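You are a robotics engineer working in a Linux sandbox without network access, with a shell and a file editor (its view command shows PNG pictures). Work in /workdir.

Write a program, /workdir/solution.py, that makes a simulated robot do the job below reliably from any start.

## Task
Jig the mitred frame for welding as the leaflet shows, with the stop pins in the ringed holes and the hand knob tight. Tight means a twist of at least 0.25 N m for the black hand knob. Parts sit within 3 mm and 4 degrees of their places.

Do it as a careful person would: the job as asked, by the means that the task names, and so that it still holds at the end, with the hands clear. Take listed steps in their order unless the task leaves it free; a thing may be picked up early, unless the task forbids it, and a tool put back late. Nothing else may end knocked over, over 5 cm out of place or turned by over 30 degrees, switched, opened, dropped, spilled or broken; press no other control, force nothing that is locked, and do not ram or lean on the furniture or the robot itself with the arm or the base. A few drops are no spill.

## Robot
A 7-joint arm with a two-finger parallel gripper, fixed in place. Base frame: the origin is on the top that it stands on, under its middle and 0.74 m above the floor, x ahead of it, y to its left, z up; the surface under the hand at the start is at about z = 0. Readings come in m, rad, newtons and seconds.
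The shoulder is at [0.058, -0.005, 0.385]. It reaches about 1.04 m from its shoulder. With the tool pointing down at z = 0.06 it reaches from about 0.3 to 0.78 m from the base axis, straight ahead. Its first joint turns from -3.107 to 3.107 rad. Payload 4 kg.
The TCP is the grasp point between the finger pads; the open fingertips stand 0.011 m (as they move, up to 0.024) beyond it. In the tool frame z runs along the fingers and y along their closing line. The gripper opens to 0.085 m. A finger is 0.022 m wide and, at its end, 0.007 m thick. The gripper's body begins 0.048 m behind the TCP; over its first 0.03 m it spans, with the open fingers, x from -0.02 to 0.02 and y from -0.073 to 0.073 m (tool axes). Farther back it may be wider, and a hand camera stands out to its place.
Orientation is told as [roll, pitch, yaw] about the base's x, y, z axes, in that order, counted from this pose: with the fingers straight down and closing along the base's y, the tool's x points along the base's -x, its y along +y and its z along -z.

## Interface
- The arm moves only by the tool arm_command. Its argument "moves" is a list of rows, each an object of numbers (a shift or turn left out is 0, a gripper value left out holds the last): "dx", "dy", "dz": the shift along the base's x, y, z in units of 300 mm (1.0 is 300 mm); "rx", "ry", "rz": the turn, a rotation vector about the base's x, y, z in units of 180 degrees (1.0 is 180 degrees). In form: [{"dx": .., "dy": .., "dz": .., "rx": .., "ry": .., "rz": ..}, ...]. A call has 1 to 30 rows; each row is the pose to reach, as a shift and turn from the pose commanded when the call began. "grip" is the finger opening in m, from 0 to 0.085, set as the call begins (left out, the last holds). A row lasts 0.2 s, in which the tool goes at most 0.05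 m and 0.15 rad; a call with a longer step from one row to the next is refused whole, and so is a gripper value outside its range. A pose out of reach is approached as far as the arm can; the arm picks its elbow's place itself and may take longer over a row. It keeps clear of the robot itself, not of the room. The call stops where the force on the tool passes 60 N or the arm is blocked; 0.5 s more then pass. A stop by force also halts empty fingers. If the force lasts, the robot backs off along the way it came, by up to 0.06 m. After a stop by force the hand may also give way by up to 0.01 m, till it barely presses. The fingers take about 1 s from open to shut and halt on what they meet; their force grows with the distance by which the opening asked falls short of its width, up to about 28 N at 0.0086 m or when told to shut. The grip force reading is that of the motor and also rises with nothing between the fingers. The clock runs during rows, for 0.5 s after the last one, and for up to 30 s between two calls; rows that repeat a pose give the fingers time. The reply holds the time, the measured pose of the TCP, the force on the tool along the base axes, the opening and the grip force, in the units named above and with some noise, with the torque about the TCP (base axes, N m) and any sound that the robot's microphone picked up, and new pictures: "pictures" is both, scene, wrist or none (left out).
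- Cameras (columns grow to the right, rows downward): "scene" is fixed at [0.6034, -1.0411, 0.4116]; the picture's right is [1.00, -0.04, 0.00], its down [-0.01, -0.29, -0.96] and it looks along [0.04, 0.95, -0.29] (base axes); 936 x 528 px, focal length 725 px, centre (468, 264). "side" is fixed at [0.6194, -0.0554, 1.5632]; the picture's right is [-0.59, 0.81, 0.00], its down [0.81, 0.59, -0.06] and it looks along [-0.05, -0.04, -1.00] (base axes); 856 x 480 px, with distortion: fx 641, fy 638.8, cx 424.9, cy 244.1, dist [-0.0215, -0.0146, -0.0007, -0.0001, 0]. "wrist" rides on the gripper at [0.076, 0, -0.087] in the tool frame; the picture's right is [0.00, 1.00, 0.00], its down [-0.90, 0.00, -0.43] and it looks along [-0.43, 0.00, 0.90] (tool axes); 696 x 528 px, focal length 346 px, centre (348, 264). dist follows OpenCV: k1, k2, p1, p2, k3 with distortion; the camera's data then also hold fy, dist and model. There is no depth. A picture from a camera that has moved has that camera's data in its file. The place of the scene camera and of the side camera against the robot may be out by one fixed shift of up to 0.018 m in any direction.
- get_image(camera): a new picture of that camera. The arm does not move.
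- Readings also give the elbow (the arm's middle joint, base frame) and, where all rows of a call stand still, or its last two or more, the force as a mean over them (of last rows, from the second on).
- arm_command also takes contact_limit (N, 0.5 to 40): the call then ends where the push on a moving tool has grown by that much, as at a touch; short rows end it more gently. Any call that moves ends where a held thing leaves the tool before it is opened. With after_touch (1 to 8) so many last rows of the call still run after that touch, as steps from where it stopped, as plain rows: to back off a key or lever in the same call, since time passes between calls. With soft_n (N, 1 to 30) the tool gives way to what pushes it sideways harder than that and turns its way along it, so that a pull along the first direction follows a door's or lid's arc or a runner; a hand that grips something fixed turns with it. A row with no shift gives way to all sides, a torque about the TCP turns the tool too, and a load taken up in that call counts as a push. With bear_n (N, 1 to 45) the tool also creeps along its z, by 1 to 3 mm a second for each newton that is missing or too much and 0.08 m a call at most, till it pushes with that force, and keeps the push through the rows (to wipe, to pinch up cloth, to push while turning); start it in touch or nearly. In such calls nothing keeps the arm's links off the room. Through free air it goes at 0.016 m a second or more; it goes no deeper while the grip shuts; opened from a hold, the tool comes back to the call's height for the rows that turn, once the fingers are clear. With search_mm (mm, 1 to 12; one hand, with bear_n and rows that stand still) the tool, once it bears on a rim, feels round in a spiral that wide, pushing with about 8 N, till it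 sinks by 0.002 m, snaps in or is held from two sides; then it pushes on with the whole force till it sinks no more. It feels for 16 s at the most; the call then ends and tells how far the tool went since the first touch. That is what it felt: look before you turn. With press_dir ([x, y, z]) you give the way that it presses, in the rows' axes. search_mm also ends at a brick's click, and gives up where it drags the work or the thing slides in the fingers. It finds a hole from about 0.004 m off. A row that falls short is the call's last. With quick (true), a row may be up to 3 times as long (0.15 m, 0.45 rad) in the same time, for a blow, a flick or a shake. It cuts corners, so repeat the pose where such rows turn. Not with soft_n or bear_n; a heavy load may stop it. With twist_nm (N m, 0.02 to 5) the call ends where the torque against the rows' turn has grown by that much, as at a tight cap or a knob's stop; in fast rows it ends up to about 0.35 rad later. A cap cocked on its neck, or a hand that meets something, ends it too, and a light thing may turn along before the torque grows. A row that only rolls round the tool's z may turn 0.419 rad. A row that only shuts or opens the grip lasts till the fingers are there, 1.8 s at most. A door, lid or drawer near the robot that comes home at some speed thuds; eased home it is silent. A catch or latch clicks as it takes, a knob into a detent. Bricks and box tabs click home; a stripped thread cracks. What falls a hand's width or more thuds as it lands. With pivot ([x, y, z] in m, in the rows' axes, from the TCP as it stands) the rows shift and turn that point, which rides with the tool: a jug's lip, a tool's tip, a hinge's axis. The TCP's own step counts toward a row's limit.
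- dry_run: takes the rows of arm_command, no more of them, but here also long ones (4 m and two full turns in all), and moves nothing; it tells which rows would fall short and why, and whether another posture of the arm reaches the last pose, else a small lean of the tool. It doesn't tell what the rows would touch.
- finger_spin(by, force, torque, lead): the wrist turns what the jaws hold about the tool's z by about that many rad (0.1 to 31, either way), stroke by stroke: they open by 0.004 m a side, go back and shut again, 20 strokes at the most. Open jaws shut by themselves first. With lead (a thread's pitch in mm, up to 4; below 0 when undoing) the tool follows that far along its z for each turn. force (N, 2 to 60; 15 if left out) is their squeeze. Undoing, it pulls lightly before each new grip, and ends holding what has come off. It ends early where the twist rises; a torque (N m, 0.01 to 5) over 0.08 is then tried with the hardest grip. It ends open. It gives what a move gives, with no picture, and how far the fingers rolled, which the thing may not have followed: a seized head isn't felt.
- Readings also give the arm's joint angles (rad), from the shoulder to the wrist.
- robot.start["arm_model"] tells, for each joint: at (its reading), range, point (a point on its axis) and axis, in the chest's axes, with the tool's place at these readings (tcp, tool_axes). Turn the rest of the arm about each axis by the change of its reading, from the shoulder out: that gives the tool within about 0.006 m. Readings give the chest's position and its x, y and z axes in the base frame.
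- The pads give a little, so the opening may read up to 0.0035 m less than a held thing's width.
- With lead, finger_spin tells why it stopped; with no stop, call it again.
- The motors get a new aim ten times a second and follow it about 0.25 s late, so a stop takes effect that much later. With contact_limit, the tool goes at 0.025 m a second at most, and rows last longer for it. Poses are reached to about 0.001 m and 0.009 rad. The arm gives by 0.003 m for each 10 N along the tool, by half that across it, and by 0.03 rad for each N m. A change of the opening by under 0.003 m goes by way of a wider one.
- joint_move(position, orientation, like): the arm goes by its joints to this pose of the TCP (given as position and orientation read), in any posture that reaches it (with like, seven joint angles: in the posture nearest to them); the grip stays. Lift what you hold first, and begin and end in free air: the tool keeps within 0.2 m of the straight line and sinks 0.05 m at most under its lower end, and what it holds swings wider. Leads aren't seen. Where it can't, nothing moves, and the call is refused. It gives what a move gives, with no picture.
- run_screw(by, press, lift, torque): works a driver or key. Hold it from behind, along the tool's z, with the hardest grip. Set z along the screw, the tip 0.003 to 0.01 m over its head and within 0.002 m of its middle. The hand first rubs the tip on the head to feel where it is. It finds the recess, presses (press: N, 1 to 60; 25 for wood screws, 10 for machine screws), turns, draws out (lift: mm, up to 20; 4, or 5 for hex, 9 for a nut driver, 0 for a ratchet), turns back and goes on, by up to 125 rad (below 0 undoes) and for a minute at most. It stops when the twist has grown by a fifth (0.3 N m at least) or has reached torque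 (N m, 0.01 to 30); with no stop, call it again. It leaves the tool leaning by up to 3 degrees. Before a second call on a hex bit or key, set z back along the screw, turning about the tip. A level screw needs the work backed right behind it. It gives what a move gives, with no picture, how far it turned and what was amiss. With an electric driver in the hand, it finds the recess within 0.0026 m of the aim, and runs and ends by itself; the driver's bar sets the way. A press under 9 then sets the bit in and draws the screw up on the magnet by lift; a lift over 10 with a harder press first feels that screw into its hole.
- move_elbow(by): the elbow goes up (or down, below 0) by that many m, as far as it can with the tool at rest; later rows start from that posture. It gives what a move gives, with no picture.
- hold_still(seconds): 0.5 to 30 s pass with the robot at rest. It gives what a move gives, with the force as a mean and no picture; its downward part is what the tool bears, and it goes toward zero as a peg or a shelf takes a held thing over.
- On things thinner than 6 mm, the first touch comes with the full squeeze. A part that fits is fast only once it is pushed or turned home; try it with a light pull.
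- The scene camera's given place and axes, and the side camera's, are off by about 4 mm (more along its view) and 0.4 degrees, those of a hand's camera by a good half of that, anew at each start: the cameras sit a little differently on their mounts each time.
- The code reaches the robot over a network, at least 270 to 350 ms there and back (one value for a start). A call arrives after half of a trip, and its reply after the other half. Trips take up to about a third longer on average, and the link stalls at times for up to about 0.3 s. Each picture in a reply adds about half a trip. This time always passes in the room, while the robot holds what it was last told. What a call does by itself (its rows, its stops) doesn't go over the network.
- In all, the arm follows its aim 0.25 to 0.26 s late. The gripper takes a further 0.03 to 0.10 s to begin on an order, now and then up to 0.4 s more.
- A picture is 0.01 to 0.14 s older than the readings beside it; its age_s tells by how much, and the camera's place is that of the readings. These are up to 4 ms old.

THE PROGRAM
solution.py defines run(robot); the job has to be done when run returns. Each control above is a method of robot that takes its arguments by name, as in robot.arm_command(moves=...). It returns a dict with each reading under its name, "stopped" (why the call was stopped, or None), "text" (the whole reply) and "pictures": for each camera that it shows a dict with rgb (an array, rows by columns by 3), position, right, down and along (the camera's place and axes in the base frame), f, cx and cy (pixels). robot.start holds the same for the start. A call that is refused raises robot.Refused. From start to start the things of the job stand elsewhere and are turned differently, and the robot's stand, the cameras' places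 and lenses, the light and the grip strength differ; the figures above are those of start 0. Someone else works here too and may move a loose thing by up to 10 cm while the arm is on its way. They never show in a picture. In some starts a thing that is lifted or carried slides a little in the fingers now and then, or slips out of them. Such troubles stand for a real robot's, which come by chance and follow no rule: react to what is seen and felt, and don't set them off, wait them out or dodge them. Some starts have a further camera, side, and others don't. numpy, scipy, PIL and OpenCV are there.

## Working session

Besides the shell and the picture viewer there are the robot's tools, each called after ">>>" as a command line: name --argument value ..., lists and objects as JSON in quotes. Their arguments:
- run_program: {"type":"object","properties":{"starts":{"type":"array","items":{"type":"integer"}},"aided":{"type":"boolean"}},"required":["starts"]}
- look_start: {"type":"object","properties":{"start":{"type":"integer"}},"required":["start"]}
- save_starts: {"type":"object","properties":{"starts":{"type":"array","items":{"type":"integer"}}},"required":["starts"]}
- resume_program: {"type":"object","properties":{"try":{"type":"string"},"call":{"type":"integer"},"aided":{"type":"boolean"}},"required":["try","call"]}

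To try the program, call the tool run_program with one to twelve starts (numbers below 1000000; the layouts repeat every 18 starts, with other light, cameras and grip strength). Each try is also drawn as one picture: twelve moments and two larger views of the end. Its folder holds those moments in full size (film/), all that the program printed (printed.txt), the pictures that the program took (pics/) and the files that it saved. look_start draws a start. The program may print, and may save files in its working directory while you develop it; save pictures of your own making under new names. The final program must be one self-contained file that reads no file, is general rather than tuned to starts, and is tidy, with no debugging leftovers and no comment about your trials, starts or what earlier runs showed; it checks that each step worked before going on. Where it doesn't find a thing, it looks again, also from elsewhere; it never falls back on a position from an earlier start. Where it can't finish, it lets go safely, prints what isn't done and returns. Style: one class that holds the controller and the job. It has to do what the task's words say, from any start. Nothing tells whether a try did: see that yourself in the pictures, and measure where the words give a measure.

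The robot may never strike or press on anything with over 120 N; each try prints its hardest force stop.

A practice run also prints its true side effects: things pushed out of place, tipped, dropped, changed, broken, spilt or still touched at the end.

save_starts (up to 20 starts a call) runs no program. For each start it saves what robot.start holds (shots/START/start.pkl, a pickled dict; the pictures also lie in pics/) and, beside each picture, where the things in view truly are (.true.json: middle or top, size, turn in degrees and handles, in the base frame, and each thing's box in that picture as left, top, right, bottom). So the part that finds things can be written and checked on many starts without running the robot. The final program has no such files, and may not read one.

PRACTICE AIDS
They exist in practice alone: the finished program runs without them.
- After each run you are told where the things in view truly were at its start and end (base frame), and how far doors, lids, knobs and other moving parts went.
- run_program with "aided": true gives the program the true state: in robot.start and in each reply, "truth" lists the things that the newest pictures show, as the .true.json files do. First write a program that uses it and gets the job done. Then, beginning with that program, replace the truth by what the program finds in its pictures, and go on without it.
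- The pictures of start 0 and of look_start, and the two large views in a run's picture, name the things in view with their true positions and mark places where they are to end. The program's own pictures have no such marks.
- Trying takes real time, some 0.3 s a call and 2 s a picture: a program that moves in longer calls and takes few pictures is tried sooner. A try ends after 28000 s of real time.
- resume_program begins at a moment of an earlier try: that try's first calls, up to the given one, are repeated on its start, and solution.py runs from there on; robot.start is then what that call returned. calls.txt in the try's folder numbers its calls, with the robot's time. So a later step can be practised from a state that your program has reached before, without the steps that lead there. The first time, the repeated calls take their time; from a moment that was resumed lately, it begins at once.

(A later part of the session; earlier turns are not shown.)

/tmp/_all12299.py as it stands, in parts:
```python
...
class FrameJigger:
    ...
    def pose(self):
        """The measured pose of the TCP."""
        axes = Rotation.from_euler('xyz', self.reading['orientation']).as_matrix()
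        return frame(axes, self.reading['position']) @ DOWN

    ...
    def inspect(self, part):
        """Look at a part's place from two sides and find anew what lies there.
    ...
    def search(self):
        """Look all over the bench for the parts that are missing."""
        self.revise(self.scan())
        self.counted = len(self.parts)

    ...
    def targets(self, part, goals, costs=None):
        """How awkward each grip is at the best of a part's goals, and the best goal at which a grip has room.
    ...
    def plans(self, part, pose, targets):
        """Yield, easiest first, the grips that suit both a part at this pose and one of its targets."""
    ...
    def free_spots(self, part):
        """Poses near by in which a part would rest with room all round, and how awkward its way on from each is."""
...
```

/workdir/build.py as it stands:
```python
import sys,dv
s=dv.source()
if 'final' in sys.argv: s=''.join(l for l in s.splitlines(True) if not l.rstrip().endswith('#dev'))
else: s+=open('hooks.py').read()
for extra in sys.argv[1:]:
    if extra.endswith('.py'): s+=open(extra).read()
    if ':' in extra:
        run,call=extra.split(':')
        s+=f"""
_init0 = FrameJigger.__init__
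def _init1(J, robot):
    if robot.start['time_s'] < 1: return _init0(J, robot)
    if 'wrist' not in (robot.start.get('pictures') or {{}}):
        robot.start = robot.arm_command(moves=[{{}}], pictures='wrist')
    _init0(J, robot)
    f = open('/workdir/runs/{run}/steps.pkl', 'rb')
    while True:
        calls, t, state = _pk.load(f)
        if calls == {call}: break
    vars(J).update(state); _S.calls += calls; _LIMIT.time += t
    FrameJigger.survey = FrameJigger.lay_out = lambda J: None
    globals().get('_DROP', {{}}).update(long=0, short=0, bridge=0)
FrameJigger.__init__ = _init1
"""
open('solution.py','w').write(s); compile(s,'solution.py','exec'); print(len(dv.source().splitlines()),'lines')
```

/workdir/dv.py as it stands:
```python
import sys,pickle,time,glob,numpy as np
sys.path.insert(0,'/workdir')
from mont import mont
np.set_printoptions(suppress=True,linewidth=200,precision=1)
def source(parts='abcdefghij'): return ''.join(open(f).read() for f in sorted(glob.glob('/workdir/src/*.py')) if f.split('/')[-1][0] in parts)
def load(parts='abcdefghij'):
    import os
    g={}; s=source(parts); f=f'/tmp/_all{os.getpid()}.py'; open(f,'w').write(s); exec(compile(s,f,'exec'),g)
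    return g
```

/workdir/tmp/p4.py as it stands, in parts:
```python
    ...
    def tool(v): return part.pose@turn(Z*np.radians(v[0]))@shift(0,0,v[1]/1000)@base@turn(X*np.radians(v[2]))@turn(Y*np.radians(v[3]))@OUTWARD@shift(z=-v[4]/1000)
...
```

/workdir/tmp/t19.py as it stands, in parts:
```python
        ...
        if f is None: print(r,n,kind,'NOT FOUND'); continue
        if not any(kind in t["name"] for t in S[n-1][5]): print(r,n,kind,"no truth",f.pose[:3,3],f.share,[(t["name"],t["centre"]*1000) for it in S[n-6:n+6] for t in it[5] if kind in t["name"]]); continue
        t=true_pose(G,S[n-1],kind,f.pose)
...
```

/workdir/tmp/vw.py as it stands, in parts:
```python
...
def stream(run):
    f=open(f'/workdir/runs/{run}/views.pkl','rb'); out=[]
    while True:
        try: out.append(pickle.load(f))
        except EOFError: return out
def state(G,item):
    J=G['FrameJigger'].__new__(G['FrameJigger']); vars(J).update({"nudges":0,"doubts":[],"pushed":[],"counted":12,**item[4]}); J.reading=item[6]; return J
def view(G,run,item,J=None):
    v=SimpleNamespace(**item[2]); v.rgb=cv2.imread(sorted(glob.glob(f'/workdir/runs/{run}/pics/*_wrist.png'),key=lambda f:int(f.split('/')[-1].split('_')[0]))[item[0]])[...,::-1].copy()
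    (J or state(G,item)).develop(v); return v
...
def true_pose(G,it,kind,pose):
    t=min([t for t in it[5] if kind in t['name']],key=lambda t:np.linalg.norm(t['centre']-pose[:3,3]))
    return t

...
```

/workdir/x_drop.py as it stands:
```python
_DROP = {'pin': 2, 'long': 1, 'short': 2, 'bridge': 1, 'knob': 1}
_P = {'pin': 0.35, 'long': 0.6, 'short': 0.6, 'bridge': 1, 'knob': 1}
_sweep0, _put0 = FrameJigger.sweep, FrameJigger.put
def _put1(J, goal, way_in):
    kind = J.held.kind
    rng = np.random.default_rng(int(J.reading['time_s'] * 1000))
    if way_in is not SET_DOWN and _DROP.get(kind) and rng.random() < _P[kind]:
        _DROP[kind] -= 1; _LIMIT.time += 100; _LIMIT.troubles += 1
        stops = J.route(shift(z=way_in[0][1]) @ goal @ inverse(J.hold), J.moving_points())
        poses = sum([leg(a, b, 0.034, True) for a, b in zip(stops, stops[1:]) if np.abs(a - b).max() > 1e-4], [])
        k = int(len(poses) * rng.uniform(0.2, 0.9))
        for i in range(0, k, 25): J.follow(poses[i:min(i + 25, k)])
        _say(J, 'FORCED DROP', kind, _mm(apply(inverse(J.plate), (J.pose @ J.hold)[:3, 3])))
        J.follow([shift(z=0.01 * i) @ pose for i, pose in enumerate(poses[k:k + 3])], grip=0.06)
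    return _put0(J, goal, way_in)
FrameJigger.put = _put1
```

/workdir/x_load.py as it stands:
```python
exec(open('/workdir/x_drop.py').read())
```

```bash
cd /workdir/tmp && python3 t19.py bridge 031_start123;  grep -n "bridge" ../runs/031_start123/dev.txt | head -20; python3 t19.py 'short' 031_start112; cat t15.py t37.py | head -80
```

```text
031_start123 101 bridge q0.98  err [0.  0.  0.7] tilt 0/ 0 0.6s
031_start123 104 bridge q0.99  err [-0.6 -0.5  0.7] tilt 0/ 180 1.0s
031_start123 106 bridge q0.85  err [-0.2 -0.3  0.7] tilt 0/ 180 0.8s
031_start123 109 bridge no truth [0.1 0.4 0. ] 0.96943680502197 [('red clamp bridge', [0.136, 0.298, 0.005, 0.136, 0.298, 0.005, 0.136, 0.298, 0.005, 0.136, 0.298, 0.005, 0.136, 0.298, 0.005, 0.136, 0.298, 0.005, 0.136, 0.298, 0.005, 0.136, 0.298, 0.005, 0.136, 0.298, 0.005, 0.136, 0.298, 0.005, 0.136, 0.298, 0.005, 0.136, 0.298, 0.005, 0.136, 0.298, 0.005, 0.136, 0.298, 0.005, 0.136, 0.298, 0.005, 0.136, 0.298, 0.005, 0.136, 0.298, 0.005, 0.136, 0.298, 0.005, 0.136, 0.298, 0.005, 0.136, 0.298, 0.005, 0.136, 0.298, 0.005, 0.136, 0.298, 0.005, 0.136, 0.298, 0.005, 0.136, 0.298, 0.005, 0.136, 0.298, 0.005, 0.136, 0.298, 0.005, 0.136, 0.298, 0.005, 0.136, 0.298, 0.005, 0.136, 0.298, 0.005, 0.136, 0.298, 0.005, 0.136, 0.298, 0.005, 0.136, 0.298, 0.005, 0.136, 0.298, 0.005, 0.136, 0.298, 0.005, 0.136, 0.298, 0.005, 0.136, 0.298, 0.005, 0.136, 0.298, 0.005, 0.136, 0.298, 0.005, 0.136, 0.298, 0.005, 0.136, 0.298, 0.005, 0.136, 0.298, 0.005, 0.136, 0.298, 0.005, 0.136, 0.298, 0.005, 0.136, 0.298, 0.005, 0.136, 0.298, 0.005, 0.136, 0.298, 0.005, 0.136, 0.298, 0.005, 0.136, 0.298, 0.005, 0.136, 0.298, 0.005, 0.136, 0.298, 0.005, 0.136, 0.298, 0.005, 0.136, 0.298, 0.005, 0.136, 0.298, 0.005, 0.136, 0.298, 0.005, 0.136, 0.298, 0.005, 0.136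, 0.298, 0.005, 0.136, 0.298, 0.005, 0.136, 0.298, 0.005, 0.136, 0.298, 0.005, 0.136, 0.298, 0.005, 0.136, 0.298, 0.005, 0.136, 0.298, 0.005, 0.136, 0.298, 0.005, 0.136, 0.298, 0.005, 0.136, 0.298, 0.005, 0.136, 0.298, 0.005, 0.136, 0.298, 0.005, 0.136, 0.298, 0.005, 0.136, 0.298, 0.005, 0.136, 0.298, 0.005, 0.136, 0.298, 0.005, 0.136, 0.298, 0.005, 0.136, 0.298, 0.005, 0.136, 0.298, 0.005, 0.136, 0.298, 0.005, 0.136, 0.298, 0.005, 0.136, 0.298, 0.005, 0.136, 0.298, 0.005, 0.136, 0.298, 0.005, 0.136, 0.298, 0.005, 0.136, 0.298, 0.005, 0.136, 0.298, 0.005, 0.136, 0.298, 0.005, 0.136, 0.298, 0.005, 0.136, 0.298, 0.005, 0.136, 0.298, 0.005, 0.136, 0.298, 0.005, 0.136, 0.298, 0.005, 0.136, 0.298, 0.005, 0.136, 0.298, 0.005, 0.136, 0.298, 0.005, 0.136, 0.298, 0.005, 0.136, 0.298, 0.005, 0.136, 0.298, 0.005, 0.136, 0.298, 0.005, 0.136, 0.298, 0.005, 0.136, 0.298, 0.005, 0.136, 0.298, 0.005, 0.136, 0.298, 0.005, 0.136, 0.298, 0.005, 0.136, 0.298, 0.005, 0.136, 0.298, 0.005, 0.136, 0.298, 0.005, 0.136, 0.298, 0.005, 0.136, 0.298, 0.005, 0.136, 0.298, 0.005, 0.136, 0.298, 0.005, 0.136, 0.298, 0.005, 0.136, 0.298, 0.005, 0.136, 0.298, 0.005, 0.136, 0.298, 0.005, 0.136, 0.298, 0.005, 0.136, 0.298, 0.005, 0.136, 0.298, 0.005, 0.136, 0.298, 0.005, 0.136, 0.298, 0.005, 0.136, 0.298, 0.005, 0.136, 0.298, 0.005, 0.136, 0.298, 0.005, 0.136, 0.298, 0.005, 0.136, 0.298, 0.005, 0.136, 0.298, 0.005, 0.136, 0.298, 0.005, 0.136, 0.298, 0.005, 0.136, 0.298, 0.005, 0.136, 0.298, 0.005, 0.136, 0.298, 0.005, 0.136, 0.298, 0.005, 0.136, 0.298, 0.005, 0.136, 0.298, 0.005, 0.136, 0.298, 0.005, 0.136, 0.298, 0.005, 0.136, 0.298, 0.005, 0.136, 0.298, 0.005, 0.136, 0.298, 0.005, 0.136, 0.298, 0.005, 0.136, 0.298, 0.005, 0.136, 0.298, 0.005, 0.136, 0.298, 0.005, 0.136, 0.298, 0.005, 0.136, 0.298, 0.005,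 0.136, 0.298, 0.005, 0.136, 0.298, 0.005, 0.136, 0.298, 0.005, 0.136, 0.298, 0.005, 0.136, 0.298, 0.005, 0.136, 0.298, 0.005, 0.136, 0.298, 0.005, 0.136, 0.298, 0.005, 0.136, 0.298, 0.005, 0.136, 0.298, 0.005, 0.136, 0.298, 0.005, 0.136, 0.298, 0.005, 0.136, 0.298, 0.005, 0.136, 0.298, 0.005, 0.136, 0.298, 0.005, 0.136, 0.298, 0.005, 0.136, 0.298, 0.005, 0.136, 0.298, 0.005, 0.136, 0.298, 0.005, 0.136, 0.298, 0.005, 0.136, 0.298, 0.005, 0.136, 0.298, 0.005, 0.136, 0.298, 0.005, 0.136, 0.298, 0.005, 0.136, 0.298, 0.005, 0.136, 0.298, 0.005, 0.136, 0.298, 0.005, 0.136, 0.298, 0.005, 0.136, 0.298, 0.005, 0.136, 0.298, 0.005, 0.136, 0.298, 0.005, 0.136, 0.298, 0.005, 0.136, 0.298, 0.005, 0.136, 0.298, 0.005, 0.136, 0.298, 0.005, 0.136, 0.298, 0.005, 0.136, 0.298, 0.005, 0.136, 0.298, 0.005, 0.136, 0.298, 0.005, 0.136, 0.298, 0.005, 0.136, 0.298, 0.005, 0.136, 0.298, 0.005, 0.136, 0.298, 0.005, 0.136, 0.298, 0.005, 0.136, 0.298, 0.005, 0.136, 0.298, 0.005, 0.136, 0.298, 0.005, 0.136, 0.298, 0.005, 0.136, 0.298, 0.005, 0.136, 0.298, 0.005, 0.136, 0.298, 0.005, 0.136, 0.298, 0.005, 0.136, 0.298, 0.005, 0.136, 0.298, 0.005, 0.136, 0.298, 0.005, 0.136, 0.298, 0.005, 0.136, 0.298, 0.005, 0.136, 0.298, 0.005, 0.136, 0.298, 0.005, 0.136, 0.298, 0.005, 0.136, 0.298, 0.005, 0.136, 0.298, 0.005, 0.136, 0.298, 0.005, 0.136, 0.298, 0.005, 0.136, 0.298, 0.005, 0.136, 0.298, 0.005, 0.136, 0.298, 0.005, 0.136, 0.298, 0.005, 0.136, 0.298, 0.005, 0.136, 0.298, 0.005, 0.136, 0.298, 0.005, 0.136, 0.298, 0.005, 0.136, 0.298, 0.005, 0.136, 0.298, 0.005, 0.136, 0.298, 0.005, 0.136, 0.298, 0.005, 0.136, 0.298, 0.005, 0.136, 0.298, 0.005, 0.136, 0.298, 0.005, 0.136, 0.298, 0.005, 0.136, 0.298, 0.005, 0.136, 0.298, 0.005, 0.136, 0.298, 0.005, 0.136, 0.298, 0.005, 0.136, 0.298, 0.005, 0.136, 0.298, 0.005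, 0.136, 0.298, 0.005, 0.136, 0.298, 0.005, 0.136, 0.298, 0.005, 0.136, 0.298, 0.005, 0.136, 0.298, 0.005, 0.136, 0.298, 0.005, 0.136, 0.298, 0.005, 0.136, 0.298, 0.005, 0.136, 0.298, 0.005, 0.136, 0.298, 0.005, 0.136, 0.298, 0.005, 0.136, 0.298, 0.005, 0.136, 0.298, 0.005, 0.136, 0.298, 0.005, 0.136, 0.298, 0.005, 0.136, 0.298, 0.005, 0.136, 0.298, 0.005, 0.136, 0.298, 0.005, 0.136, 0.298, 0.005, 0.136, 0.298, 0.005, 0.136, 0.298, 0.005, 0.136, 0.298, 0.005, 0.136, 0.298, 0.005, 0.136, 0.298, 0.005, 0.136, 0.298, 0.005, 0.136, 0.298, 0.005, 0.136, 0.298, 0.005, 0.136, 0.298, 0.005, 0.136, 0.298, 0.005, 0.136, 0.298, 0.005, 0.136, 0.298, 0.005, 0.136, 0.298, 0.005, 0.136, 0.298, 0.005, 0.136, 0.298, 0.005, 0.136, 0.298, 0.005, 0.136, 0.298, 0.005, 0.136, 0.298, 0.005, 0.136, 0.298, 0.005, 0.136, 0.298, 0.005, 0.136, 0.298, 0.005, 0.136, 0.298, 0.005, 0.136, 0.298, 0.005, 0.136, 0.298, 0.005, 0.136, 0.298, 0.005, 0.136, 0.298, 0.005, 0.136, 0.298, 0.005, 0.136, 0.298, 0.005, 0.136, 0.298, 0.005, 0.136, 0.298, 0.005, 0.136, 0.298, 0.005, 0.136, 0.298, 0.005, 0.136, 0.298, 0.005, 0.136, 0.298, 0.005, 0.136, 0.298, 0.005, 0.136, 0.298, 0.005, 0.136, 0.298, 0.005, 0.136, 0.298, 0.005, 0.136, 0.298, 0.005, 0.136, 0.298, 0.005, 0.136, 0.298, 0.005, 0.136, 0.298, 0.005, 0.136, 0.298, 0.005, 0.136, 0.298, 0.005, 0.136, 0.298, 0.005, 0.136, 0.298, 0.005, 0.136, 0.298, 0.005, 0.136, 0.298, 0.005, 0.136, 0.298, 0.005, 0.136, 0.298, 0.005, 0.136, 0.298, 0.005, 0.136, 0.298, 0.005, 0.136, 0.298, 0.005, 0.136, 0.298, 0.005, 0.136, 0.298, 0.005, 0.136, 0.298, 0.005, 0.136, 0.298, 0.005, 0.136, 0.298, 0.005, 0.136, 0.298, 0.005, 0.136, 0.298, 0.005, 0.136, 0.298, 0.005, 0.136, 0.298, 0.005, 0.136, 0.298, 0.005, 0.136, 0.298, 0.005, 0.136, 0.298, 0.005, 0.136, 0.298, 0.005, 0.136, 0.298,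 0.005, 0.136, 0.298, 0.005, 0.136, 0.298, 0.005, 0.136, 0.298, 0.005, 0.136, 0.298, 0.005, 0.136, 0.298, 0.005, 0.136, 0.298, 0.005, 0.136, 0.298, 0.005, 0.136, 0.298, 0.005, 0.136, 0.298, 0.005, 0.136, 0.298, 0.005, 0.136, 0.298, 0.005, 0.136, 0.298, 0.005, 0.136, 0.298, 0.005, 0.136, 0.298, 0.005, 0.136, 0.298, 0.005, 0.136, 0.298, 0.005, 0.136, 0.298, 0.005, 0.136, 0.298, 0.005, 0.136, 0.298, 0.005, 0.136, 0.298, 0.005, 0.136, 0.298, 0.005, 0.136, 0.298, 0.005, 0.136, 0.298, 0.005, 0.136, 0.298, 0.005, 0.136, 0.298, 0.005, 0.136, 0.298, 0.005, 0.136, 0.298, 0.005, 0.136, 0.298, 0.005, 0.136, 0.298, 0.005, 0.136, 0.298, 0.005, 0.136, 0.298, 0.005, 0.136, 0.298, 0.005, 0.136, 0.298, 0.005, 0.136, 0.298, 0.005, 0.136, 0.298, 0.005, 0.136, 0.298, 0.005, 0.136, 0.298, 0.005, 0.136, 0.298, 0.005, 0.136, 0.298, 0.005, 0.136, 0.298, 0.005, 0.136, 0.298, 0.005, 0.136, 0.298, 0.005, 0.136, 0.298, 0.005, 0.136, 0.298, 0.005, 0.136, 0.298, 0.005, 0.136, 0.298, 0.005, 0.136, 0.298, 0.005, 0.136, 0.298, 0.005, 0.136, 0.298, 0.005, 0.136, 0.298, 0.005, 0.136, 0.298, 0.005, 0.136, 0.298, 0.005, 0.136, 0.298, 0.005, 0.136, 0.298, 0.005, 0.136, 0.298, 0.005, 0.136, 0.298, 0.005, 0.136, 0.298, 0.005, 0.136, 0.298, 0.005, 0.136, 0.298, 0.005, 0.136, 0.298, 0.005, 0.136, 0.298, 0.005, 0.136, 0.298, 0.005, 0.136, 0.298, 0.005, 0.136, 0.298, 0.005, 0.136, 0.298, 0.005, 0.136, 0.298, 0.005, 0.136, 0.298, 0.005, 0.136, 0.298, 0.005, 0.136, 0.298, 0.005, 0.136, 0.298, 0.005, 0.136, 0.298, 0.005, 0.136, 0.298, 0.005, 0.136, 0.298, 0.005, 0.136, 0.298, 0.005, 0.136, 0.298, 0.005, 0.136, 0.298, 0.005, 0.136, 0.298, 0.005, 0.136, 0.298, 0.005, 0.136, 0.298, 0.005, 0.136, 0.298, 0.005, 0.136, 0.298, 0.005, 0.136, 0.298, 0.005, 0.136, 0.298, 0.005, 0.136, 0.298, 0.005, 0.136, 0.298, 0.005, 0.136, 0.298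, 0.005, 0.136, 0.298, 0.005, 0.136, 0.298, 0.005, 0.136, 0.298, 0.005, 0.136, 0.298, 0.005, 0.136, 0.298, 0.005, 0.136, 0.298, 0.005, 0.136, 0.298, 0.005, 0.136, 0.298, 0.005, 0.136, 0.298, 0.005, 0.136, 0.298, 0.005, 0.136, 0.298, 0.005, 0.136, 0.298, 0.005, 0.136, 0.298, 0.005, 0.136, 0.298, 0.005, 0.136, 0.298, 0.005, 0.136, 0.298, 0.005, 0.136, 0.298, 0.005, 0.136, 0.298, 0.005, 0.136, 0.298, 0.005, 0.136, 0.298, 0.005, 0.136, 0.298, 0.005, 0.136, 0.298, 0.005, 0.136, 0.298, 0.005, 0.136, 0.298, 0.005, 0.136, 0.298, 0.005, 0.136, 0.298, 0.005, 0.136, 0.298, 0.005, 0.136, 0.298, 0.005, 0.136, 0.298, 0.005, 0.136, 0.298, 0.005, 0.136, 0.298, 0.005, 0.136, 0.298, 0.005, 0.136, 0.298, 0.005, 0.136, 0.298, 0.005, 0.136, 0.298, 0.005, 0.136, 0.298, 0.005, 0.136, 0.298, 0.005, 0.136, 0.298, 0.005, 0.136, 0.298, 0.005, 0.136, 0.298, 0.005, 0.136, 0.298, 0.005, 0.136, 0.298, 0.005, 0.136, 0.298, 0.005, 0.136, 0.298, 0.005, 0.136, 0.298, 0.005, 0.136, 0.298, 0.005, 0.136, 0.298, 0.005, 0.136, 0.298, 0.005, 0.136, 0.298, 0.005, 0.136, 0.298, 0.005, 0.136, 0.298, 0.005, 0.136, 0.298, 0.005, 0.136, 0.298, 0.005, 0.136, 0.298, 0.005, 0.136, 0.298, 0.005, 0.136, 0.298, 0.005, 0.136, 0.298, 0.005, 0.136, 0.298, 0.005, 0.136, 0.298, 0.005, 0.136, 0.298, 0.005, 0.136, 0.298, 0.005, 0.136, 0.298, 0.005, 0.136, 0.298, 0.005, 0.136, 0.298, 0.005, 0.136, 0.298, 0.005, 0.136, 0.298, 0.005, 0.136, 0.298, 0.005, 0.136, 0.298, 0.005, 0.136, 0.298, 0.005, 0.136, 0.298, 0.005, 0.136, 0.298, 0.005, 0.136, 0.298, 0.005, 0.136, 0.298, 0.005, 0.136, 0.298, 0.005, 0.136, 0.298, 0.005, 0.136, 0.298, 0.005, 0.136, 0.298, 0.005, 0.136, 0.298, 0.005, 0.136, 0.298, 0.005, 0.136, 0.298, 0.005, 0.136, 0.298, 0.005, 0.136, 0.298, 0.005, 0.136, 0.298, 0.005, 0.136, 0.298, 0.005, 0.136, 0.298, 0.005, 0.136,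 0.298, 0.005, 0.136, 0.298, 0.005, 0.136, 0.298, 0.005, 0.136, 0.298, 0.005, 0.136, 0.298, 0.005, 0.136, 0.298, 0.005, 0.136, 0.298, 0.005, 0.136, 0.298, 0.005, 0.136, 0.298, 0.005, 0.136, 0.298, 0.005, 0.136, 0.298, 0.005, 0.136, 0.298, 0.005, 0.136, 0.298, 0.005, 0.136, 0.298, 0.005, 0.136, 0.298, 0.005, 0.136, 0.298, 0.005, 0.136, 0.298, 0.005, 0.136, 0.298, 0.005, 0.136, 0.298, 0.005, 0.136, 0.298, 0.005, 0.136, 0.298, 0.005, 0.136, 0.298, 0.005, 0.136, 0.298, 0.005, 0.136, 0.298, 0.005, 0.136, 0.298, 0.005, 0.136, 0.298, 0.005, 0.136, 0.298, 0.005, 0.136, 0.298, 0.005, 0.136, 0.298, 0.005, 0.136, 0.298, 0.005, 0.136, 0.298, 0.005, 0.136, 0.298, 0.005, 0.136, 0.298, 0.005, 0.136, 0.298, 0.005, 0.136, 0.298, 0.005, 0.136, 0.298, 0.005, 0.136, 0.298, 0.005, 0.136, 0.298, 0.005, 0.136, 0.298, 0.005, 0.136, 0.298, 0.005, 0.136, 0.298, 0.005, 0.136, 0.298, 0.005, 0.136, 0.298, 0.005, 0.136, 0.298, 0.005, 0.136, 0.298, 0.005, 0.136, 0.298, 0.005, 0.136, 0.298, 0.005, 0.136, 0.298, 0.005, 0.136, 0.298, 0.005, 0.136, 0.298, 0.005, 0.136, 0.298, 0.005, 0.136, 0.298, 0.005, 0.136, 0.298, 0.005, 0.136, 0.298, 0.005, 0.136, 0.298, 0.005, 0.136, 0.298, 0.005, 0.136, 0.298, 0.005, 0.136, 0.298, 0.005, 0.136, 0.298, 0.005, 0.136, 0.298, 0.005, 0.136, 0.298, 0.005, 0.136, 0.298, 0.005, 0.136, 0.298, 0.005, 0.136, 0.298, 0.005, 0.136, 0.298, 0.005, 0.136, 0.298, 0.005, 0.136, 0.298, 0.005, 0.136, 0.298, 0.005, 0.136, 0.298, 0.005, 0.136, 0.298, 0.005, 0.136, 0.298, 0.005, 0.136, 0.298, 0.005, 0.136, 0.298, 0.005, 0.136, 0.298, 0.005, 0.136, 0.298, 0.005, 0.136, 0.298, 0.005, 0.136, 0.298, 0.005, 0.136, 0.298, 0.005, 0.136, 0.298, 0.005, 0.136, 0.298, 0.005, 0.136, 0.298, 0.005, 0.136, 0.298, 0.005, 0.136, 0.298, 0.005, 0.136, 0.298, 0.005, 0.136, 0.298, 0.005, 0.136, 0.298, 0.005, 0.136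, 0.298, 0.005, 0.136, 0.298, 0.005, 0.136, 0.298, 0.005, 0.136, 0.298, 0.005, 0.136, 0.298, 0.005, 0.136, 0.298, 0.005, 0.136, 0.298, 0.005, 0.136, 0.298, 0.005, 0.136, 0.298, 0.005, 0.136, 0.298, 0.005, 0.136, 0.298, 0.005, 0.136, 0.298, 0.005, 0.136, 0.298, 0.005, 0.136, 0.298, 0.005, 0.136, 0.298, 0.005, 0.136, 0.298, 0.005, 0.136, 0.298, 0.005, 0.136, 0.298, 0.005, 0.136, 0.298, 0.005, 0.136, 0.298, 0.005, 0.136, 0.298, 0.005, 0.136, 0.298, 0.005, 0.136, 0.298, 0.005, 0.136, 0.298, 0.005, 0.136, 0.298, 0.005, 0.136, 0.298, 0.005, 0.136, 0.298, 0.005, 0.136, 0.298, 0.005, 0.136, 0.298, 0.005, 0.136, 0.298, 0.005, 0.136, 0.298, 0.005, 0.136, 0.298, 0.005, 0.136, 0.298, 0.005, 0.136, 0.298, 0.005, 0.136, 0.298, 0.005, 0.136, 0.298, 0.005, 0.136, 0.298, 0.005, 0.136, 0.298, 0.005, 0.136, 0.298, 0.005, 0.136, 0.298, 0.005, 0.136, 0.298, 0.005, 0.136, 0.298, 0.005, 0.136, 0.298, 0.005, 0.136, 0.298, 0.005, 0.136, 0.298, 0.005, 0.136, 0.298, 0.005, 0.136, 0.298, 0.005, 0.136, 0.298, 0.005, 0.136, 0.298, 0.005, 0.136, 0.298, 0.005, 0.136, 0.298, 0.005, 0.136, 0.298, 0.005, 0.136, 0.298, 0.005, 0.136, 0.298, 0.005, 0.136, 0.298, 0.005, 0.136, 0.298, 0.005, 0.136, 0.298, 0.005, 0.136, 0.298, 0.005, 0.136, 0.298, 0.005, 0.136, 0.298, 0.005, 0.136, 0.298, 0.005, 0.136, 0.298, 0.005, 0.136, 0.298, 0.005, 0.136, 0.298, 0.005, 0.136, 0.298, 0.005, 0.136, 0.298, 0.005, 0.136, 0.298, 0.005, 0.136, 0.298, 0.005, 0.136, 0.298, 0.005, 0.136, 0.298, 0.005, 0.136, 0.298, 0.005, 0.136, 0.298, 0.005, 0.136, 0.298, 0.005, 0.136, 0.298, 0.005, 0.136, 0.298, 0.005, 0.136, 0.298, 0.005, 0.136, 0.298, 0.005, 0.136, 0.298, 0.005, 0.136, 0.298, 0.005, 0.136, 0.298, 0.005, 0.136, 0.298, 0.005, 0.136, 0.298, 0.005, 0.136, 0.298, 0.005, 0.136, 0.298, 0.005, 0.136, 0.298, 0.005, 0.136, 0.298, 0.005,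 0.136, 0.298, 0.005, 0.136, 0.298, 0.005, 0.136, 0.298, 0.005, 0.136, 0.298, 0.005, 0.136, 0.298, 0.005, 0.136, 0.298, 0.005, 0.136, 0.298, 0.005, 0.136, 0.298, 0.005, 0.136, 0.298, 0.005, 0.136, 0.298, 0.005, 0.136, 0.298, 0.005, 0.136, 0.298, 0.005, 0.136, 0.298, 0.005, 0.136, 0.298, 0.005, 0.136, 0.298, 0.005, 0.136, 0.298, 0.005, 0.136, 0.298, 0.005, 0.136, 0.298, 0.005, 0.136, 0.298, 0.005, 0.136, 0.298, 0.005, 0.136, 0.298, 0.005, 0.136, 0.298, 0.005, 0.136, 0.298, 0.005, 0.136, 0.298, 0.005, 0.136, 0.298, 0.005, 0.136, 0.298, 0.005, 0.136, 0.298, 0.005, 0.136, 0.298, 0.005, 0.136, 0.298, 0.005, 0.136, 0.298, 0.005, 0.136, 0.298, 0.005, 0.136, 0.298, 0.005, 0.136, 0.298, 0.005, 0.136, 0.298, 0.005, 0.136, 0.298, 0.005, 0.136, 0.298, 0.005, 0.136, 0.298, 0.005, 0.136, 0.298, 0.005, 0.136, 0.298, 0.005, 0.136, 0.298, 0.005, 0.136, 0.298, 0.005, 0.136, 0.298, 0.005, 0.136, 0.298, 0.005, 0.136, 0.298, 0.005, 0.136, 0.29< truncated 164387 characters >0.074, 0.072, 0.385, 0.074, 0.072, 0.385, 0.074, 0.072, 0.385, 0.074, 0.072, 0.385, 0.074, 0.072, 0.385, 0.074, 0.072, 0.385, 0.074, 0.072, 0.385, 0.074, 0.072, 0.385, 0.074, 0.072, 0.385, 0.074, 0.072, 0.385, 0.074, 0.072, 0.385, 0.074, 0.072, 0.385, 0.074, 0.072, 0.385, 0.074, 0.072, 0.385, 0.074, 0.072, 0.385, 0.074, 0.072, 0.385, 0.074, 0.072, 0.385, 0.074, 0.072, 0.385, 0.074, 0.072, 0.385, 0.074, 0.072, 0.385, 0.074, 0.072, 0.385, 0.074, 0.072, 0.385, 0.074, 0.072, 0.385, 0.074, 0.072, 0.385, 0.074, 0.072, 0.385, 0.074, 0.072, 0.385, 0.074, 0.072, 0.385, 0.074, 0.072, 0.385, 0.074, 0.072, 0.385, 0.074, 0.072, 0.385, 0.074, 0.072, 0.385, 0.074, 0.072, 0.385, 0.074, 0.072, 0.385, 0.074, 0.072, 0.385, 0.074, 0.072, 0.385, 0.074, 0.072, 0.385, 0.074, 0.072, 0.385, 0.074, 0.072, 0.385, 0.074, 0.072, 0.385, 0.074, 0.072, 0.385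, 0.074, 0.072, 0.385, 0.074, 0.072, 0.385, 0.074, 0.072, 0.385, 0.074, 0.072, 0.385, 0.074, 0.072, 0.385, 0.074, 0.072, 0.385, 0.074, 0.072, 0.385, 0.074, 0.072, 0.385, 0.074, 0.072, 0.385, 0.074, 0.072, 0.385, 0.074, 0.072, 0.385, 0.074, 0.072, 0.385, 0.074, 0.072, 0.385, 0.074, 0.072, 0.385, 0.074, 0.072, 0.385, 0.074, 0.072, 0.385, 0.074, 0.072, 0.385, 0.074, 0.072, 0.385, 0.074, 0.072, 0.385, 0.074, 0.072, 0.385, 0.074, 0.072, 0.385, 0.074, 0.072, 0.385, 0.074, 0.072, 0.385, 0.074, 0.072, 0.385, 0.074, 0.072, 0.385, 0.074, 0.072, 0.385, 0.074, 0.072, 0.385, 0.074, 0.072, 0.385, 0.074, 0.072, 0.385, 0.074, 0.072, 0.385, 0.074, 0.072, 0.385, 0.074, 0.072, 0.385, 0.074, 0.072, 0.385, 0.074, 0.072, 0.385, 0.074, 0.072, 0.385, 0.074, 0.072, 0.385, 0.074, 0.072, 0.385, 0.074, 0.072, 0.385, 0.074, 0.072, 0.385, 0.074, 0.072, 0.385, 0.074, 0.072, 0.385, 0.074, 0.072, 0.385, 0.074, 0.072, 0.385, 0.074, 0.072, 0.385, 0.074, 0.072, 0.385, 0.074, 0.072, 0.385, 0.074, 0.072, 0.385, 0.074, 0.072, 0.385, 0.074, 0.072, 0.385, 0.074, 0.072, 0.385, 0.074, 0.072, 0.385, 0.074, 0.072, 0.385, 0.074, 0.072, 0.385, 0.074, 0.072, 0.385, 0.074, 0.072, 0.385, 0.074, 0.072, 0.385, 0.074, 0.072, 0.385, 0.074, 0.072, 0.385, 0.074, 0.072, 0.385, 0.074, 0.072, 0.385, 0.074, 0.072, 0.385, 0.074, 0.072, 0.385, 0.074, 0.072, 0.385, 0.074, 0.072, 0.385, 0.074, 0.072, 0.385, 0.074, 0.072, 0.385, 0.074, 0.072, 0.385, 0.074, 0.072, 0.385, 0.074, 0.072, 0.385, 0.074, 0.072, 0.385, 0.074, 0.072, 0.385, 0.074, 0.072, 0.385, 0.074, 0.072, 0.385, 0.074, 0.072, 0.385, 0.074, 0.072, 0.385, 0.074, 0.072, 0.385, 0.074, 0.072, 0.385, 0.074, 0.072, 0.385, 0.074, 0.072, 0.385, 0.074, 0.072, 0.385, 0.074, 0.072, 0.385, 0.074, 0.072, 0.385, 0.074, 0.072, 0.385, 0.074, 0.072, 0.385, 0.074, 0.072, 0.385, 0.074, 0.072,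 0.385, 0.074, 0.072, 0.385, 0.074, 0.072, 0.385, 0.074, 0.072, 0.385, 0.074, 0.072, 0.385, 0.074, 0.072, 0.385, 0.074, 0.072, 0.385, 0.074, 0.072, 0.385, 0.074, 0.072, 0.385, 0.074, 0.072, 0.385, 0.074, 0.072, 0.385, 0.074, 0.072, 0.385, 0.074, 0.072, 0.385, 0.074, 0.072, 0.385, 0.074, 0.072, 0.385, 0.074, 0.072, 0.385, 0.074, 0.072, 0.385, 0.074, 0.072, 0.385, 0.074, 0.072, 0.385, 0.074, 0.072, 0.385, 0.074, 0.072, 0.385, 0.074, 0.072, 0.385, 0.074, 0.072, 0.385, 0.074, 0.072, 0.385, 0.074, 0.072, 0.385, 0.074, 0.072, 0.385, 0.074, 0.072, 0.385, 0.074, 0.072, 0.385, 0.074, 0.072, 0.385, 0.074, 0.072, 0.385, 0.074, 0.072, 0.385, 0.074, 0.072, 0.385, 0.074, 0.072, 0.385, 0.074, 0.072, 0.385, 0.074, 0.072, 0.385, 0.074, 0.072, 0.385, 0.074, 0.072, 0.385, 0.074, 0.072, 0.385, 0.074, 0.072, 0.385, 0.074, 0.072, 0.385, 0.074, 0.072, 0.385, 0.074, 0.072, 0.385, 0.074, 0.072, 0.385, 0.074, 0.072, 0.385, 0.074, 0.072, 0.385, 0.074, 0.072, 0.385, 0.074, 0.072, 0.385, 0.074, 0.072, 0.385, 0.074, 0.072, 0.385, 0.074, 0.072, 0.385, 0.074, 0.072, 0.385, 0.074, 0.072, 0.385, 0.074, 0.072, 0.385, 0.074, 0.072, 0.385, 0.074, 0.072, 0.385, 0.074, 0.072, 0.385, 0.074, 0.072, 0.385, 0.074, 0.072, 0.385, 0.074, 0.072, 0.385, 0.074, 0.072, 0.385, 0.074, 0.072, 0.385, 0.074, 0.072, 0.385, 0.074, 0.072, 0.385, 0.074, 0.072, 0.385, 0.074, 0.072, 0.385, 0.074, 0.072, 0.385, 0.074, 0.072, 0.385, 0.074, 0.072, 0.385, 0.074, 0.072, 0.385, 0.074, 0.072, 0.385, 0.074, 0.072, 0.385, 0.074, 0.072, 0.385, 0.074, 0.072, 0.385, 0.074, 0.072, 0.385, 0.074, 0.072, 0.385, 0.074, 0.072, 0.385, 0.074, 0.072, 0.385, 0.074, 0.072, 0.385, 0.074, 0.072, 0.385, 0.074, 0.072, 0.385, 0.074, 0.072, 0.385, 0.074, 0.072, 0.385, 0.074, 0.072, 0.385, 0.074, 0.072, 0.385, 0.074, 0.072, 0.385, 0.074, 0.072, 0.385, 0.074, 0.072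, 0.385, 0.074, 0.072, 0.385, 0.074, 0.072, 0.385, 0.074, 0.072, 0.385, 0.074, 0.072, 0.385, 0.074, 0.072, 0.385, 0.074, 0.072, 0.385, 0.074, 0.072, 0.385, 0.074, 0.072, 0.385, 0.074, 0.072, 0.385, 0.074, 0.072, 0.385, 0.074, 0.072, 0.385, 0.074, 0.072, 0.385, 0.074, 0.072, 0.385, 0.074, 0.072, 0.385, 0.074, 0.072, 0.385, 0.074, 0.072, 0.385, 0.074, 0.072, 0.385, 0.074, 0.072, 0.385, 0.074, 0.072, 0.385, 0.074, 0.072, 0.385, 0.074, 0.072, 0.385, 0.074, 0.072, 0.385, 0.074, 0.072, 0.385, 0.074, 0.072, 0.385, 0.074, 0.072, 0.385, 0.074, 0.072, 0.385, 0.074, 0.072, 0.385, 0.074, 0.072, 0.385, 0.074, 0.072, 0.385, 0.074, 0.072, 0.385, 0.074, 0.072, 0.385, 0.074, 0.072, 0.385, 0.074, 0.072, 0.385, 0.074, 0.072, 0.385, 0.074, 0.072, 0.385, 0.074, 0.072, 0.385, 0.074, 0.072, 0.385, 0.074, 0.072, 0.385, 0.074, 0.072, 0.385, 0.074, 0.072, 0.385, 0.074, 0.072, 0.385, 0.074, 0.072, 0.385, 0.074, 0.072, 0.385, 0.074, 0.072, 0.385, 0.074, 0.072, 0.385, 0.074, 0.072, 0.385, 0.074, 0.072, 0.385, 0.074, 0.072, 0.385, 0.074, 0.072, 0.385, 0.074, 0.072, 0.385, 0.074, 0.072, 0.385, 0.074, 0.072, 0.385, 0.074, 0.072, 0.385, 0.074, 0.072, 0.385, 0.074, 0.072, 0.385, 0.074, 0.072, 0.385, 0.074, 0.072, 0.385, 0.074, 0.072, 0.385, 0.074, 0.072, 0.385, 0.074, 0.072, 0.385, 0.074, 0.072, 0.385, 0.074, 0.072, 0.385, 0.074, 0.072, 0.385, 0.074, 0.072, 0.385, 0.074, 0.072, 0.385, 0.074, 0.072, 0.385, 0.074, 0.072, 0.385, 0.074, 0.072, 0.385, 0.074, 0.072, 0.385, 0.074, 0.072, 0.385, 0.074, 0.072, 0.385, 0.074, 0.072, 0.385, 0.074, 0.072, 0.385, 0.074, 0.072, 0.385, 0.074, 0.072, 0.385, 0.074, 0.072, 0.385, 0.074, 0.072, 0.385, 0.074, 0.072, 0.385, 0.074, 0.072, 0.385, 0.074, 0.072, 0.385, 0.074, 0.072, 0.385, 0.074, 0.072, 0.385, 0.074, 0.072, 0.385, 0.074, 0.072, 0.385, 0.074, 0.072, 0.385, 0.074,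 0.072, 0.385, 0.074, 0.072, 0.385, 0.074, 0.072, 0.385, 0.074, 0.072, 0.385, 0.074, 0.072, 0.385, 0.074, 0.072, 0.385, 0.074, 0.072, 0.385, 0.074, 0.072, 0.385, 0.074, 0.072, 0.385, 0.074, 0.072, 0.385, 0.074, 0.072, 0.385, 0.074, 0.072, 0.385, 0.074, 0.072, 0.385, 0.074, 0.072, 0.385, 0.074, 0.072, 0.385, 0.074, 0.072, 0.385, 0.074, 0.072, 0.385, 0.074, 0.072, 0.385, 0.074, 0.072, 0.385, 0.074, 0.072, 0.385, 0.074, 0.072, 0.385, 0.074, 0.072, 0.385, 0.074, 0.072, 0.385, 0.074, 0.072, 0.385, 0.074, 0.072, 0.385, 0.074, 0.072, 0.385, 0.074, 0.072, 0.385, 0.074, 0.072, 0.385, 0.074, 0.072, 0.385, 0.074, 0.072, 0.385, 0.074, 0.072, 0.385, 0.074, 0.072, 0.385, 0.074, 0.072, 0.385, 0.074, 0.072, 0.385, 0.074, 0.072, 0.385, 0.074, 0.072, 0.385, 0.074, 0.072, 0.385, 0.074, 0.072, 0.385, 0.074, 0.072, 0.385, 0.074, 0.072, 0.385, 0.074, 0.072, 0.385, 0.074, 0.072, 0.385, 0.074, 0.072, 0.385, 0.074, 0.072, 0.385, 0.074, 0.072, 0.385, 0.074, 0.072, 0.385, 0.074, 0.072, 0.385, 0.074, 0.072, 0.385, 0.074, 0.072, 0.385, 0.074, 0.072, 0.385, 0.074, 0.072, 0.385, 0.074, 0.072, 0.385, 0.074, 0.072, 0.385, 0.074, 0.072, 0.385, 0.074, 0.072, 0.385, 0.074, 0.072, 0.385, 0.074, 0.072, 0.385, 0.074, 0.072, 0.385, 0.074, 0.072, 0.385, 0.074, 0.072, 0.385, 0.074, 0.072, 0.385, 0.074, 0.072, 0.385, 0.074, 0.072, 0.385, 0.074, 0.072, 0.385, 0.074, 0.072, 0.385, 0.074, 0.072, 0.385, 0.074, 0.072, 0.385, 0.074, 0.072, 0.385, 0.074, 0.072, 0.385, 0.074, 0.072, 0.385, 0.074, 0.072, 0.385, 0.074, 0.072, 0.385, 0.074, 0.072, 0.385, 0.074, 0.072, 0.385, 0.074, 0.072, 0.385, 0.074, 0.072, 0.385, 0.074, 0.072, 0.385, 0.074, 0.072, 0.385, 0.074, 0.072, 0.385, 0.074, 0.072, 0.385, 0.074, 0.072, 0.385, 0.074, 0.072, 0.385, 0.074, 0.072, 0.385, 0.074, 0.072, 0.385, 0.074, 0.072, 0.385, 0.074, 0.072, 0.385, 0.074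, 0.072, 0.385, 0.074, 0.072, 0.385, 0.074, 0.072, 0.385, 0.074, 0.072, 0.385, 0.074, 0.072, 0.385, 0.074, 0.072, 0.385, 0.074, 0.072, 0.385, 0.074, 0.072, 0.385, 0.074, 0.072, 0.385, 0.074, 0.072, 0.385, 0.074, 0.072, 0.385, 0.074, 0.072, 0.385, 0.074, 0.072, 0.385, 0.074, 0.072, 0.385, 0.074, 0.072, 0.385, 0.074, 0.072, 0.385, 0.074, 0.072, 0.385, 0.074, 0.072, 0.385, 0.074, 0.072, 0.385, 0.074, 0.072, 0.385, 0.074, 0.072, 0.385, 0.074, 0.072, 0.385, 0.074, 0.072, 0.385, 0.074, 0.072, 0.385, 0.074, 0.072, 0.385, 0.074, 0.072, 0.385, 0.074, 0.072, 0.385, 0.074, 0.072, 0.385, 0.074, 0.072, 0.385, 0.074, 0.072, 0.385, 0.074, 0.072, 0.385, 0.074, 0.072, 0.385, 0.074, 0.072, 0.385, 0.074, 0.072, 0.385, 0.074, 0.072, 0.385, 0.074, 0.072, 0.385, 0.074, 0.072, 0.385, 0.074, 0.072, 0.385, 0.074, 0.072, 0.385, 0.074, 0.072, 0.385, 0.074, 0.072, 0.385, 0.074, 0.072, 0.385, 0.074, 0.072, 0.385, 0.074, 0.072, 0.385, 0.074, 0.072, 0.385, 0.074, 0.072, 0.385, 0.074, 0.072, 0.385, 0.074, 0.072, 0.385, 0.074, 0.072, 0.385, 0.074, 0.072, 0.385, 0.074, 0.072, 0.385, 0.074, 0.072, 0.385, 0.074, 0.072, 0.385, 0.074, 0.072, 0.385, 0.074, 0.072, 0.385, 0.074, 0.072, 0.385, 0.074, 0.072, 0.385, 0.074, 0.072, 0.385, 0.074, 0.072, 0.385, 0.074, 0.072, 0.385, 0.074, 0.072, 0.385, 0.074, 0.072, 0.385, 0.074, 0.072, 0.385, 0.074, 0.072, 0.385, 0.074, 0.072, 0.385, 0.074, 0.072, 0.385, 0.074, 0.072, 0.385, 0.074, 0.072, 0.385, 0.074, 0.072, 0.385, 0.074, 0.072, 0.385, 0.074, 0.072, 0.385, 0.074, 0.072, 0.385, 0.074, 0.072, 0.385, 0.074, 0.072, 0.385, 0.074, 0.072, 0.385, 0.074, 0.072, 0.385, 0.074, 0.072, 0.385, 0.074, 0.072, 0.385, 0.074, 0.072, 0.385, 0.074, 0.072, 0.385, 0.074, 0.072, 0.385, 0.074, 0.072, 0.385, 0.074, 0.072, 0.385, 0.074, 0.072, 0.385, 0.074, 0.072, 0.385, 0.074, 0.072, 0.385,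 0.074, 0.072, 0.385, 0.074, 0.072, 0.385, 0.074, 0.072, 0.385, 0.074, 0.072, 0.385, 0.074, 0.072, 0.385, 0.074, 0.072, 0.385, 0.074, 0.072, 0.385, 0.074, 0.072, 0.385, 0.074, 0.072, 0.385, 0.074, 0.072, 0.385, 0.074, 0.072, 0.385, 0.074, 0.072])]
150:[1098.7 c581 v101] inspect bridge (85.4,268.6,17.7) moved(-0.4,0.4,-0.0) q0.98 err(-0.0,0.0,0.7) tilt 0/0 dyaw -0.0 known 12
151:[1098.7 c582 v101]  plan bridge lean0 roll47 grip(24.0,-0.0,17.5) open48 slide6 goal(0.0,0.0,30.0) err(-0.0,0.0,0.7) tilt 0/0 dyaw -0.0
152:[1104.8 c585 v102]  plan bridge lean0 roll46 grip(24.0,-0.0,17.5) open48 slide6 goal(0.0,0.0,30.0) err(-0.7,0.4,0.7) tilt 0/0 dyaw -0.0
154:[1119.5 c593 v102] FORCED DROP bridge (-342.8,-51.5,69.2)
155:   TROUBLE the bridge slipped from the fingers c594
156:[1133.1 c602 v104] inspect bridge (145.8,270.6,133.1) moved(-9.0,27.3,-127.3) q0.99 err(0.8,-0.0,0.7) tilt 0/180 dyaw -0.3 known 12
158:[1146.4 c609 v106] inspect bridge (136.8,298.0,5.7) moved(-0.4,0.1,-0.0) q0.85 err(0.4,0.1,0.7) tilt 0/180 dyaw -0.4 known 12
159:[1146.4 c609 v106]  plan bridge None err(0.4,0.1,0.7) tilt 0/180 dyaw -0.4
160:[1146.4 c609 v106]  plan bridge None err(0.4,0.1,0.7) tilt 0/180 dyaw -0.4
162:[1185.6 c619 v107]  shoved bridge (-80.0,75.5,0.0) lean [  0.2   0.2 -30.8]
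163:[1195.0 c625 v109] inspect bridge (56.4,373.6,5.7) moved(8.2,-5.9,0.0) q0.97  known 12
164:[1195.0 c626 v109]  plan bridge lean0 roll45 grip(12.0,0.0,20.0) open48 slide0 goal(0.0,0.0,30.0) 
165:[1202.8 c629 v110]  plan bridge lean0 roll45 grip(12.0,0.0,20.0) open48 slide0 goal(0.0,0.0,30.0) 
170:[1243.5 c653 v112]  check bridge OK (-0.7,0.1,-0.0) q0.99 err(-0.1,-0.1,0.7) tilt 0/180 dyaw -0.2
031_start112 71 short q0.73  err [-0.5  0.3  0.4] tilt 0/ 0 0.6s
031_start112 74 short q0.90  err [0.3 0.8 0.4] tilt 0/ 180 0.5s
031_start112 76 short q0.78  err [0.3 0.8 0.4] tilt 0/ 180 0.7s
031_start112 78 short q0.84  err [0.2 1.  0.4] tilt 0/ 0 0.8s
031_start112 82 short q0.79  err [-1.   1.5  0.4] tilt 0/ 180 0.8s
031_start112 85 short q0.81  err [-0.   0.3  0.4] tilt 0/ 180 0.4s
031_start112 88 short q0.46 SIDE err [-0.7  1.  -1.1] tilt 24/ 89 5.4s
031_start112 90 short q0.43 SIDE err [-23.7   4.2   0.9] tilt 23/ 89 5.5s
031_start112 100 short q0.59 SIDE err [-24.    0.6   1.2] tilt 24/ 89 6.1s
031_start112 112 short q0.55 SIDE err [-24.    1.1  -0.3] tilt 24/ 89 5.7s
031_start112 122 short q0.58 SIDE err [-24.2   1.1  -0.2] tilt 24/ 89 6.0s
# replay every tube inspection: python3 t15.py run...
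from vw import *
import re,time
G=dv.load(); globals().update(G)
np.set_printoptions(suppress=True,precision=1,linewidth=200)
for r in sys.argv[1:]:
    S=stream(r)
    for line in open(f'/workdir/runs/{r}/dev.txt'):
        m=re.search(r'v(\d+)\] inspect (long|short) \(([^)]*)\) moved\(([^)]*)\)',line)
        if not m: continue
        n=int(m[1]); kind=m[2]; J=state(G,S[n-1])
        for p in J.parts: p.on_side=False; p.put_off=False
        part=min([p for p in J.parts if p.kind==kind],key=lambda p:np.linalg.norm(p.pose[:3,3]*1000-eval(m[3])))
        V=[view(G,r,S[k-1],J) for k in (n-1,n)]; it=iter(V)
        J.look_at=lambda *a,**k: next(it); e=[]; J.noted3=e.append; J.fits_=None
        t0=time.time(); f,_=J.inspect(part)
        if f is None: print(r,n,kind,'NOT FOUND'); continue
        t=true_pose(G,S[n-1],kind,f.pose)
        print(r,n,kind,f'q{f.share:.2f} ends',np.round(e,2).tolist(),'SIDE' if f.on_side else 'flat','err',(f.pose[:3,3]-t['centre'])@f.pose[:3,:3]*1000,f'pitch {np.degrees(np.arcsin(abs(f.pose[2,0]))):.0f} true tilt',t['tilt'],t['foot_top_z'],
          [round(max(x[0] for x in J.fits_ if x[2]==s),2) for s in (False,True)] if J.fits_ else '',f'{time.time()-t0:.1f}s')
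from vw import *
G=dv.load(); globals().update(G); np.set_printoptions(suppress=True,precision=3,linewidth=200)
kind=sys.argv[1]
for a in sys.argv[2:]:
  r,ns=a.split(':'); lo,hi=map(int,ns.split('-')); S=stream(r)
  T=sorted([t for it in S[lo-1:hi] for t in it[5] if kind in t["name"]][::-1],key=lambda t:round(t["centre"][2],2))[0]; print(a,T)
  J=state(G,S[hi-1]); J.parts=[p for p in J.parts if p.kind!=kind or p.slot is not None]; views=[view(G,r,it,J) for it in S[lo-1:hi]]
  near=np.array(T['centre'][:2]) if hi-lo<3 else None
  shape,screens=MODELS[kind],J.solids(); ballots,sifted=J.ballots(views,shape.colour),J.sifted(views,kind)
  beyond = shape.core.mean(0) + np.outer((-1, 1), X * np.ptp(shape.core[:, 0]) * 0.85)
  out=[]
  st=list(J.candidates(views,kind,near))
  for start in st+(J.leaning(views,kind,near,st) if kind in BARS else []):
    pose,share,seen=J.measure(sifted,kind,start,screens)
    overrun = G['overrun'](views,ballots,kind,pose)
    sup=J.support(views,kind,pose)
    out.append((share*min(seen,1)*sup[0]-0.6*overrun,f'start {(start[:3,3]-T["centre"])*1000} zz {start[2,2]:.2f} xz {start[2,0]:.2f} -> {(pose[:3,3]-T["centre"])*1000} zz {pose[2,2]:.2f} xz {pose[2,0]:.2f} share {share:.2f} seen {seen:.1f} sup {np.array(sup)} over {overrun:.2f} admits {J.admits(kind,pose)} sup2 {np.array(J.support(J.sifted(views, kind, rings=False), kind, pose))}'))
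  for m,s in sorted(out,reverse=True)[:6]: print(f'  {m:.2f}',s)
```

```bash
cd /workdir/tmp && sed -i 's/,\[(t\["name"\],t\["centre"\]\*1000) for it in S\[n-6:n+6\] for t in it\[5\] if kind in t\["name"\]\])/)/' t19.py && cat > t52.py <<'E'
from vw import *
import re,time
G=dv.load(); globals().update(G); np.set_printoptions(suppress=True,precision=1,linewidth=200)
r='031_start112'; S=stream(r)
for line in open(f'/workdir/runs/{r}/dev.txt'):
    m=re.search(r'v(\d+)\] inspect (short) \(([^)]*)\) ',line)
    if not m or int(m[1])<88: continue
    n=int(m[1]); kind=m[2]; J=state(G,S[n-1]); J.failures=[]
    for p in J.parts: p.on_side=False; p.put_off=False
    part=min([p for p in J.parts if p.kind==kind],key=lambda p:np.linalg.norm(p.pose[:3,3]*1000-eval(m[3])))
    V=[view(G,r,S[k-1],J) for k in (n-1,n)]; it=iter(V)
    J.look_at=lambda *a,**k: next(it)
    f,_=J.inspect(part); t0=time.time()
    T=J.targets(f,*J.free_spots(f)); P=list(islice(J.plans(f,f.pose,T),3))
    t=true_pose(G,S[n-1],kind,f.pose)
    print(n,len(P),[( ((p.tool[:3,3]-t['centre'])@f.pose[:3,:3]*1000).round().tolist(),(p.slide*1000).round().tolist(),round(p.cost,2)) for p in P],f'{time.time()-t0:.1f}s')
E
python3 t52.py 2>&1 | cut -c1-400
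```

```text
88 3 [([-37.0, 1.0, 14.0], [0.0, 0.0, 0.0], np.float64(0.71)), ([-35.0, 1.0, 15.0], [0.0, 0.0, 0.0], np.float64(0.71)), ([-33.0, 1.0, 15.0], [0.0, 0.0, 0.0], np.float64(0.72))] 1.1s
90 3 [([-54.0, 4.0, 17.0], [0.0, 0.0, 0.0], np.float64(0.69)), ([-58.0, 4.0, 17.0], [0.0, 0.0, 0.0], np.float64(0.69)), ([-56.0, 4.0, 17.0], [0.0, 0.0, 0.0], np.float64(0.7))] 1.1s
100 3 [([-54.0, 1.0, 18.0], [0.0, 0.0, 0.0], np.float64(0.71)), ([-56.0, 1.0, 18.0], [0.0, 0.0, 0.0], np.float64(0.72)), ([-58.0, 1.0, 17.0], [0.0, 0.0, 0.0], np.float64(0.73))] 1.1s
112 3 [([-54.0, 1.0, 16.0], [0.0, 0.0, 0.0], np.float64(0.71)), ([-56.0, 1.0, 16.0], [0.0, 0.0, 0.0], np.float64(0.71)), ([-58.0, 1.0, 16.0], [0.0, 0.0, 0.0], np.float64(0.71))] 1.1s
122 3 [([-54.0, 1.0, 16.0], [0.0, 0.0, 0.0], np.float64(0.71)), ([-56.0, 1.0, 16.0], [0.0, 0.0, 0.0], np.float64(0.71)), ([-58.0, 1.0, 16.0], [0.0, 0.0, 0.0], np.float64(0.71))] 1.1s
```

```bash
cd /workdir && rm -rf tmp/src_v9 && cp -r src tmp/src_v9 && python3 build.py final && awk 'length>120' solution.py | wc -l && (python3 -m pyflakes solution.py || true) && cp solution.py tmp/final_v9.py && python3 build.py x_load.py
```

```text
1891 lines
0
1891 lines
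python3.13: No module named pyflakes
```

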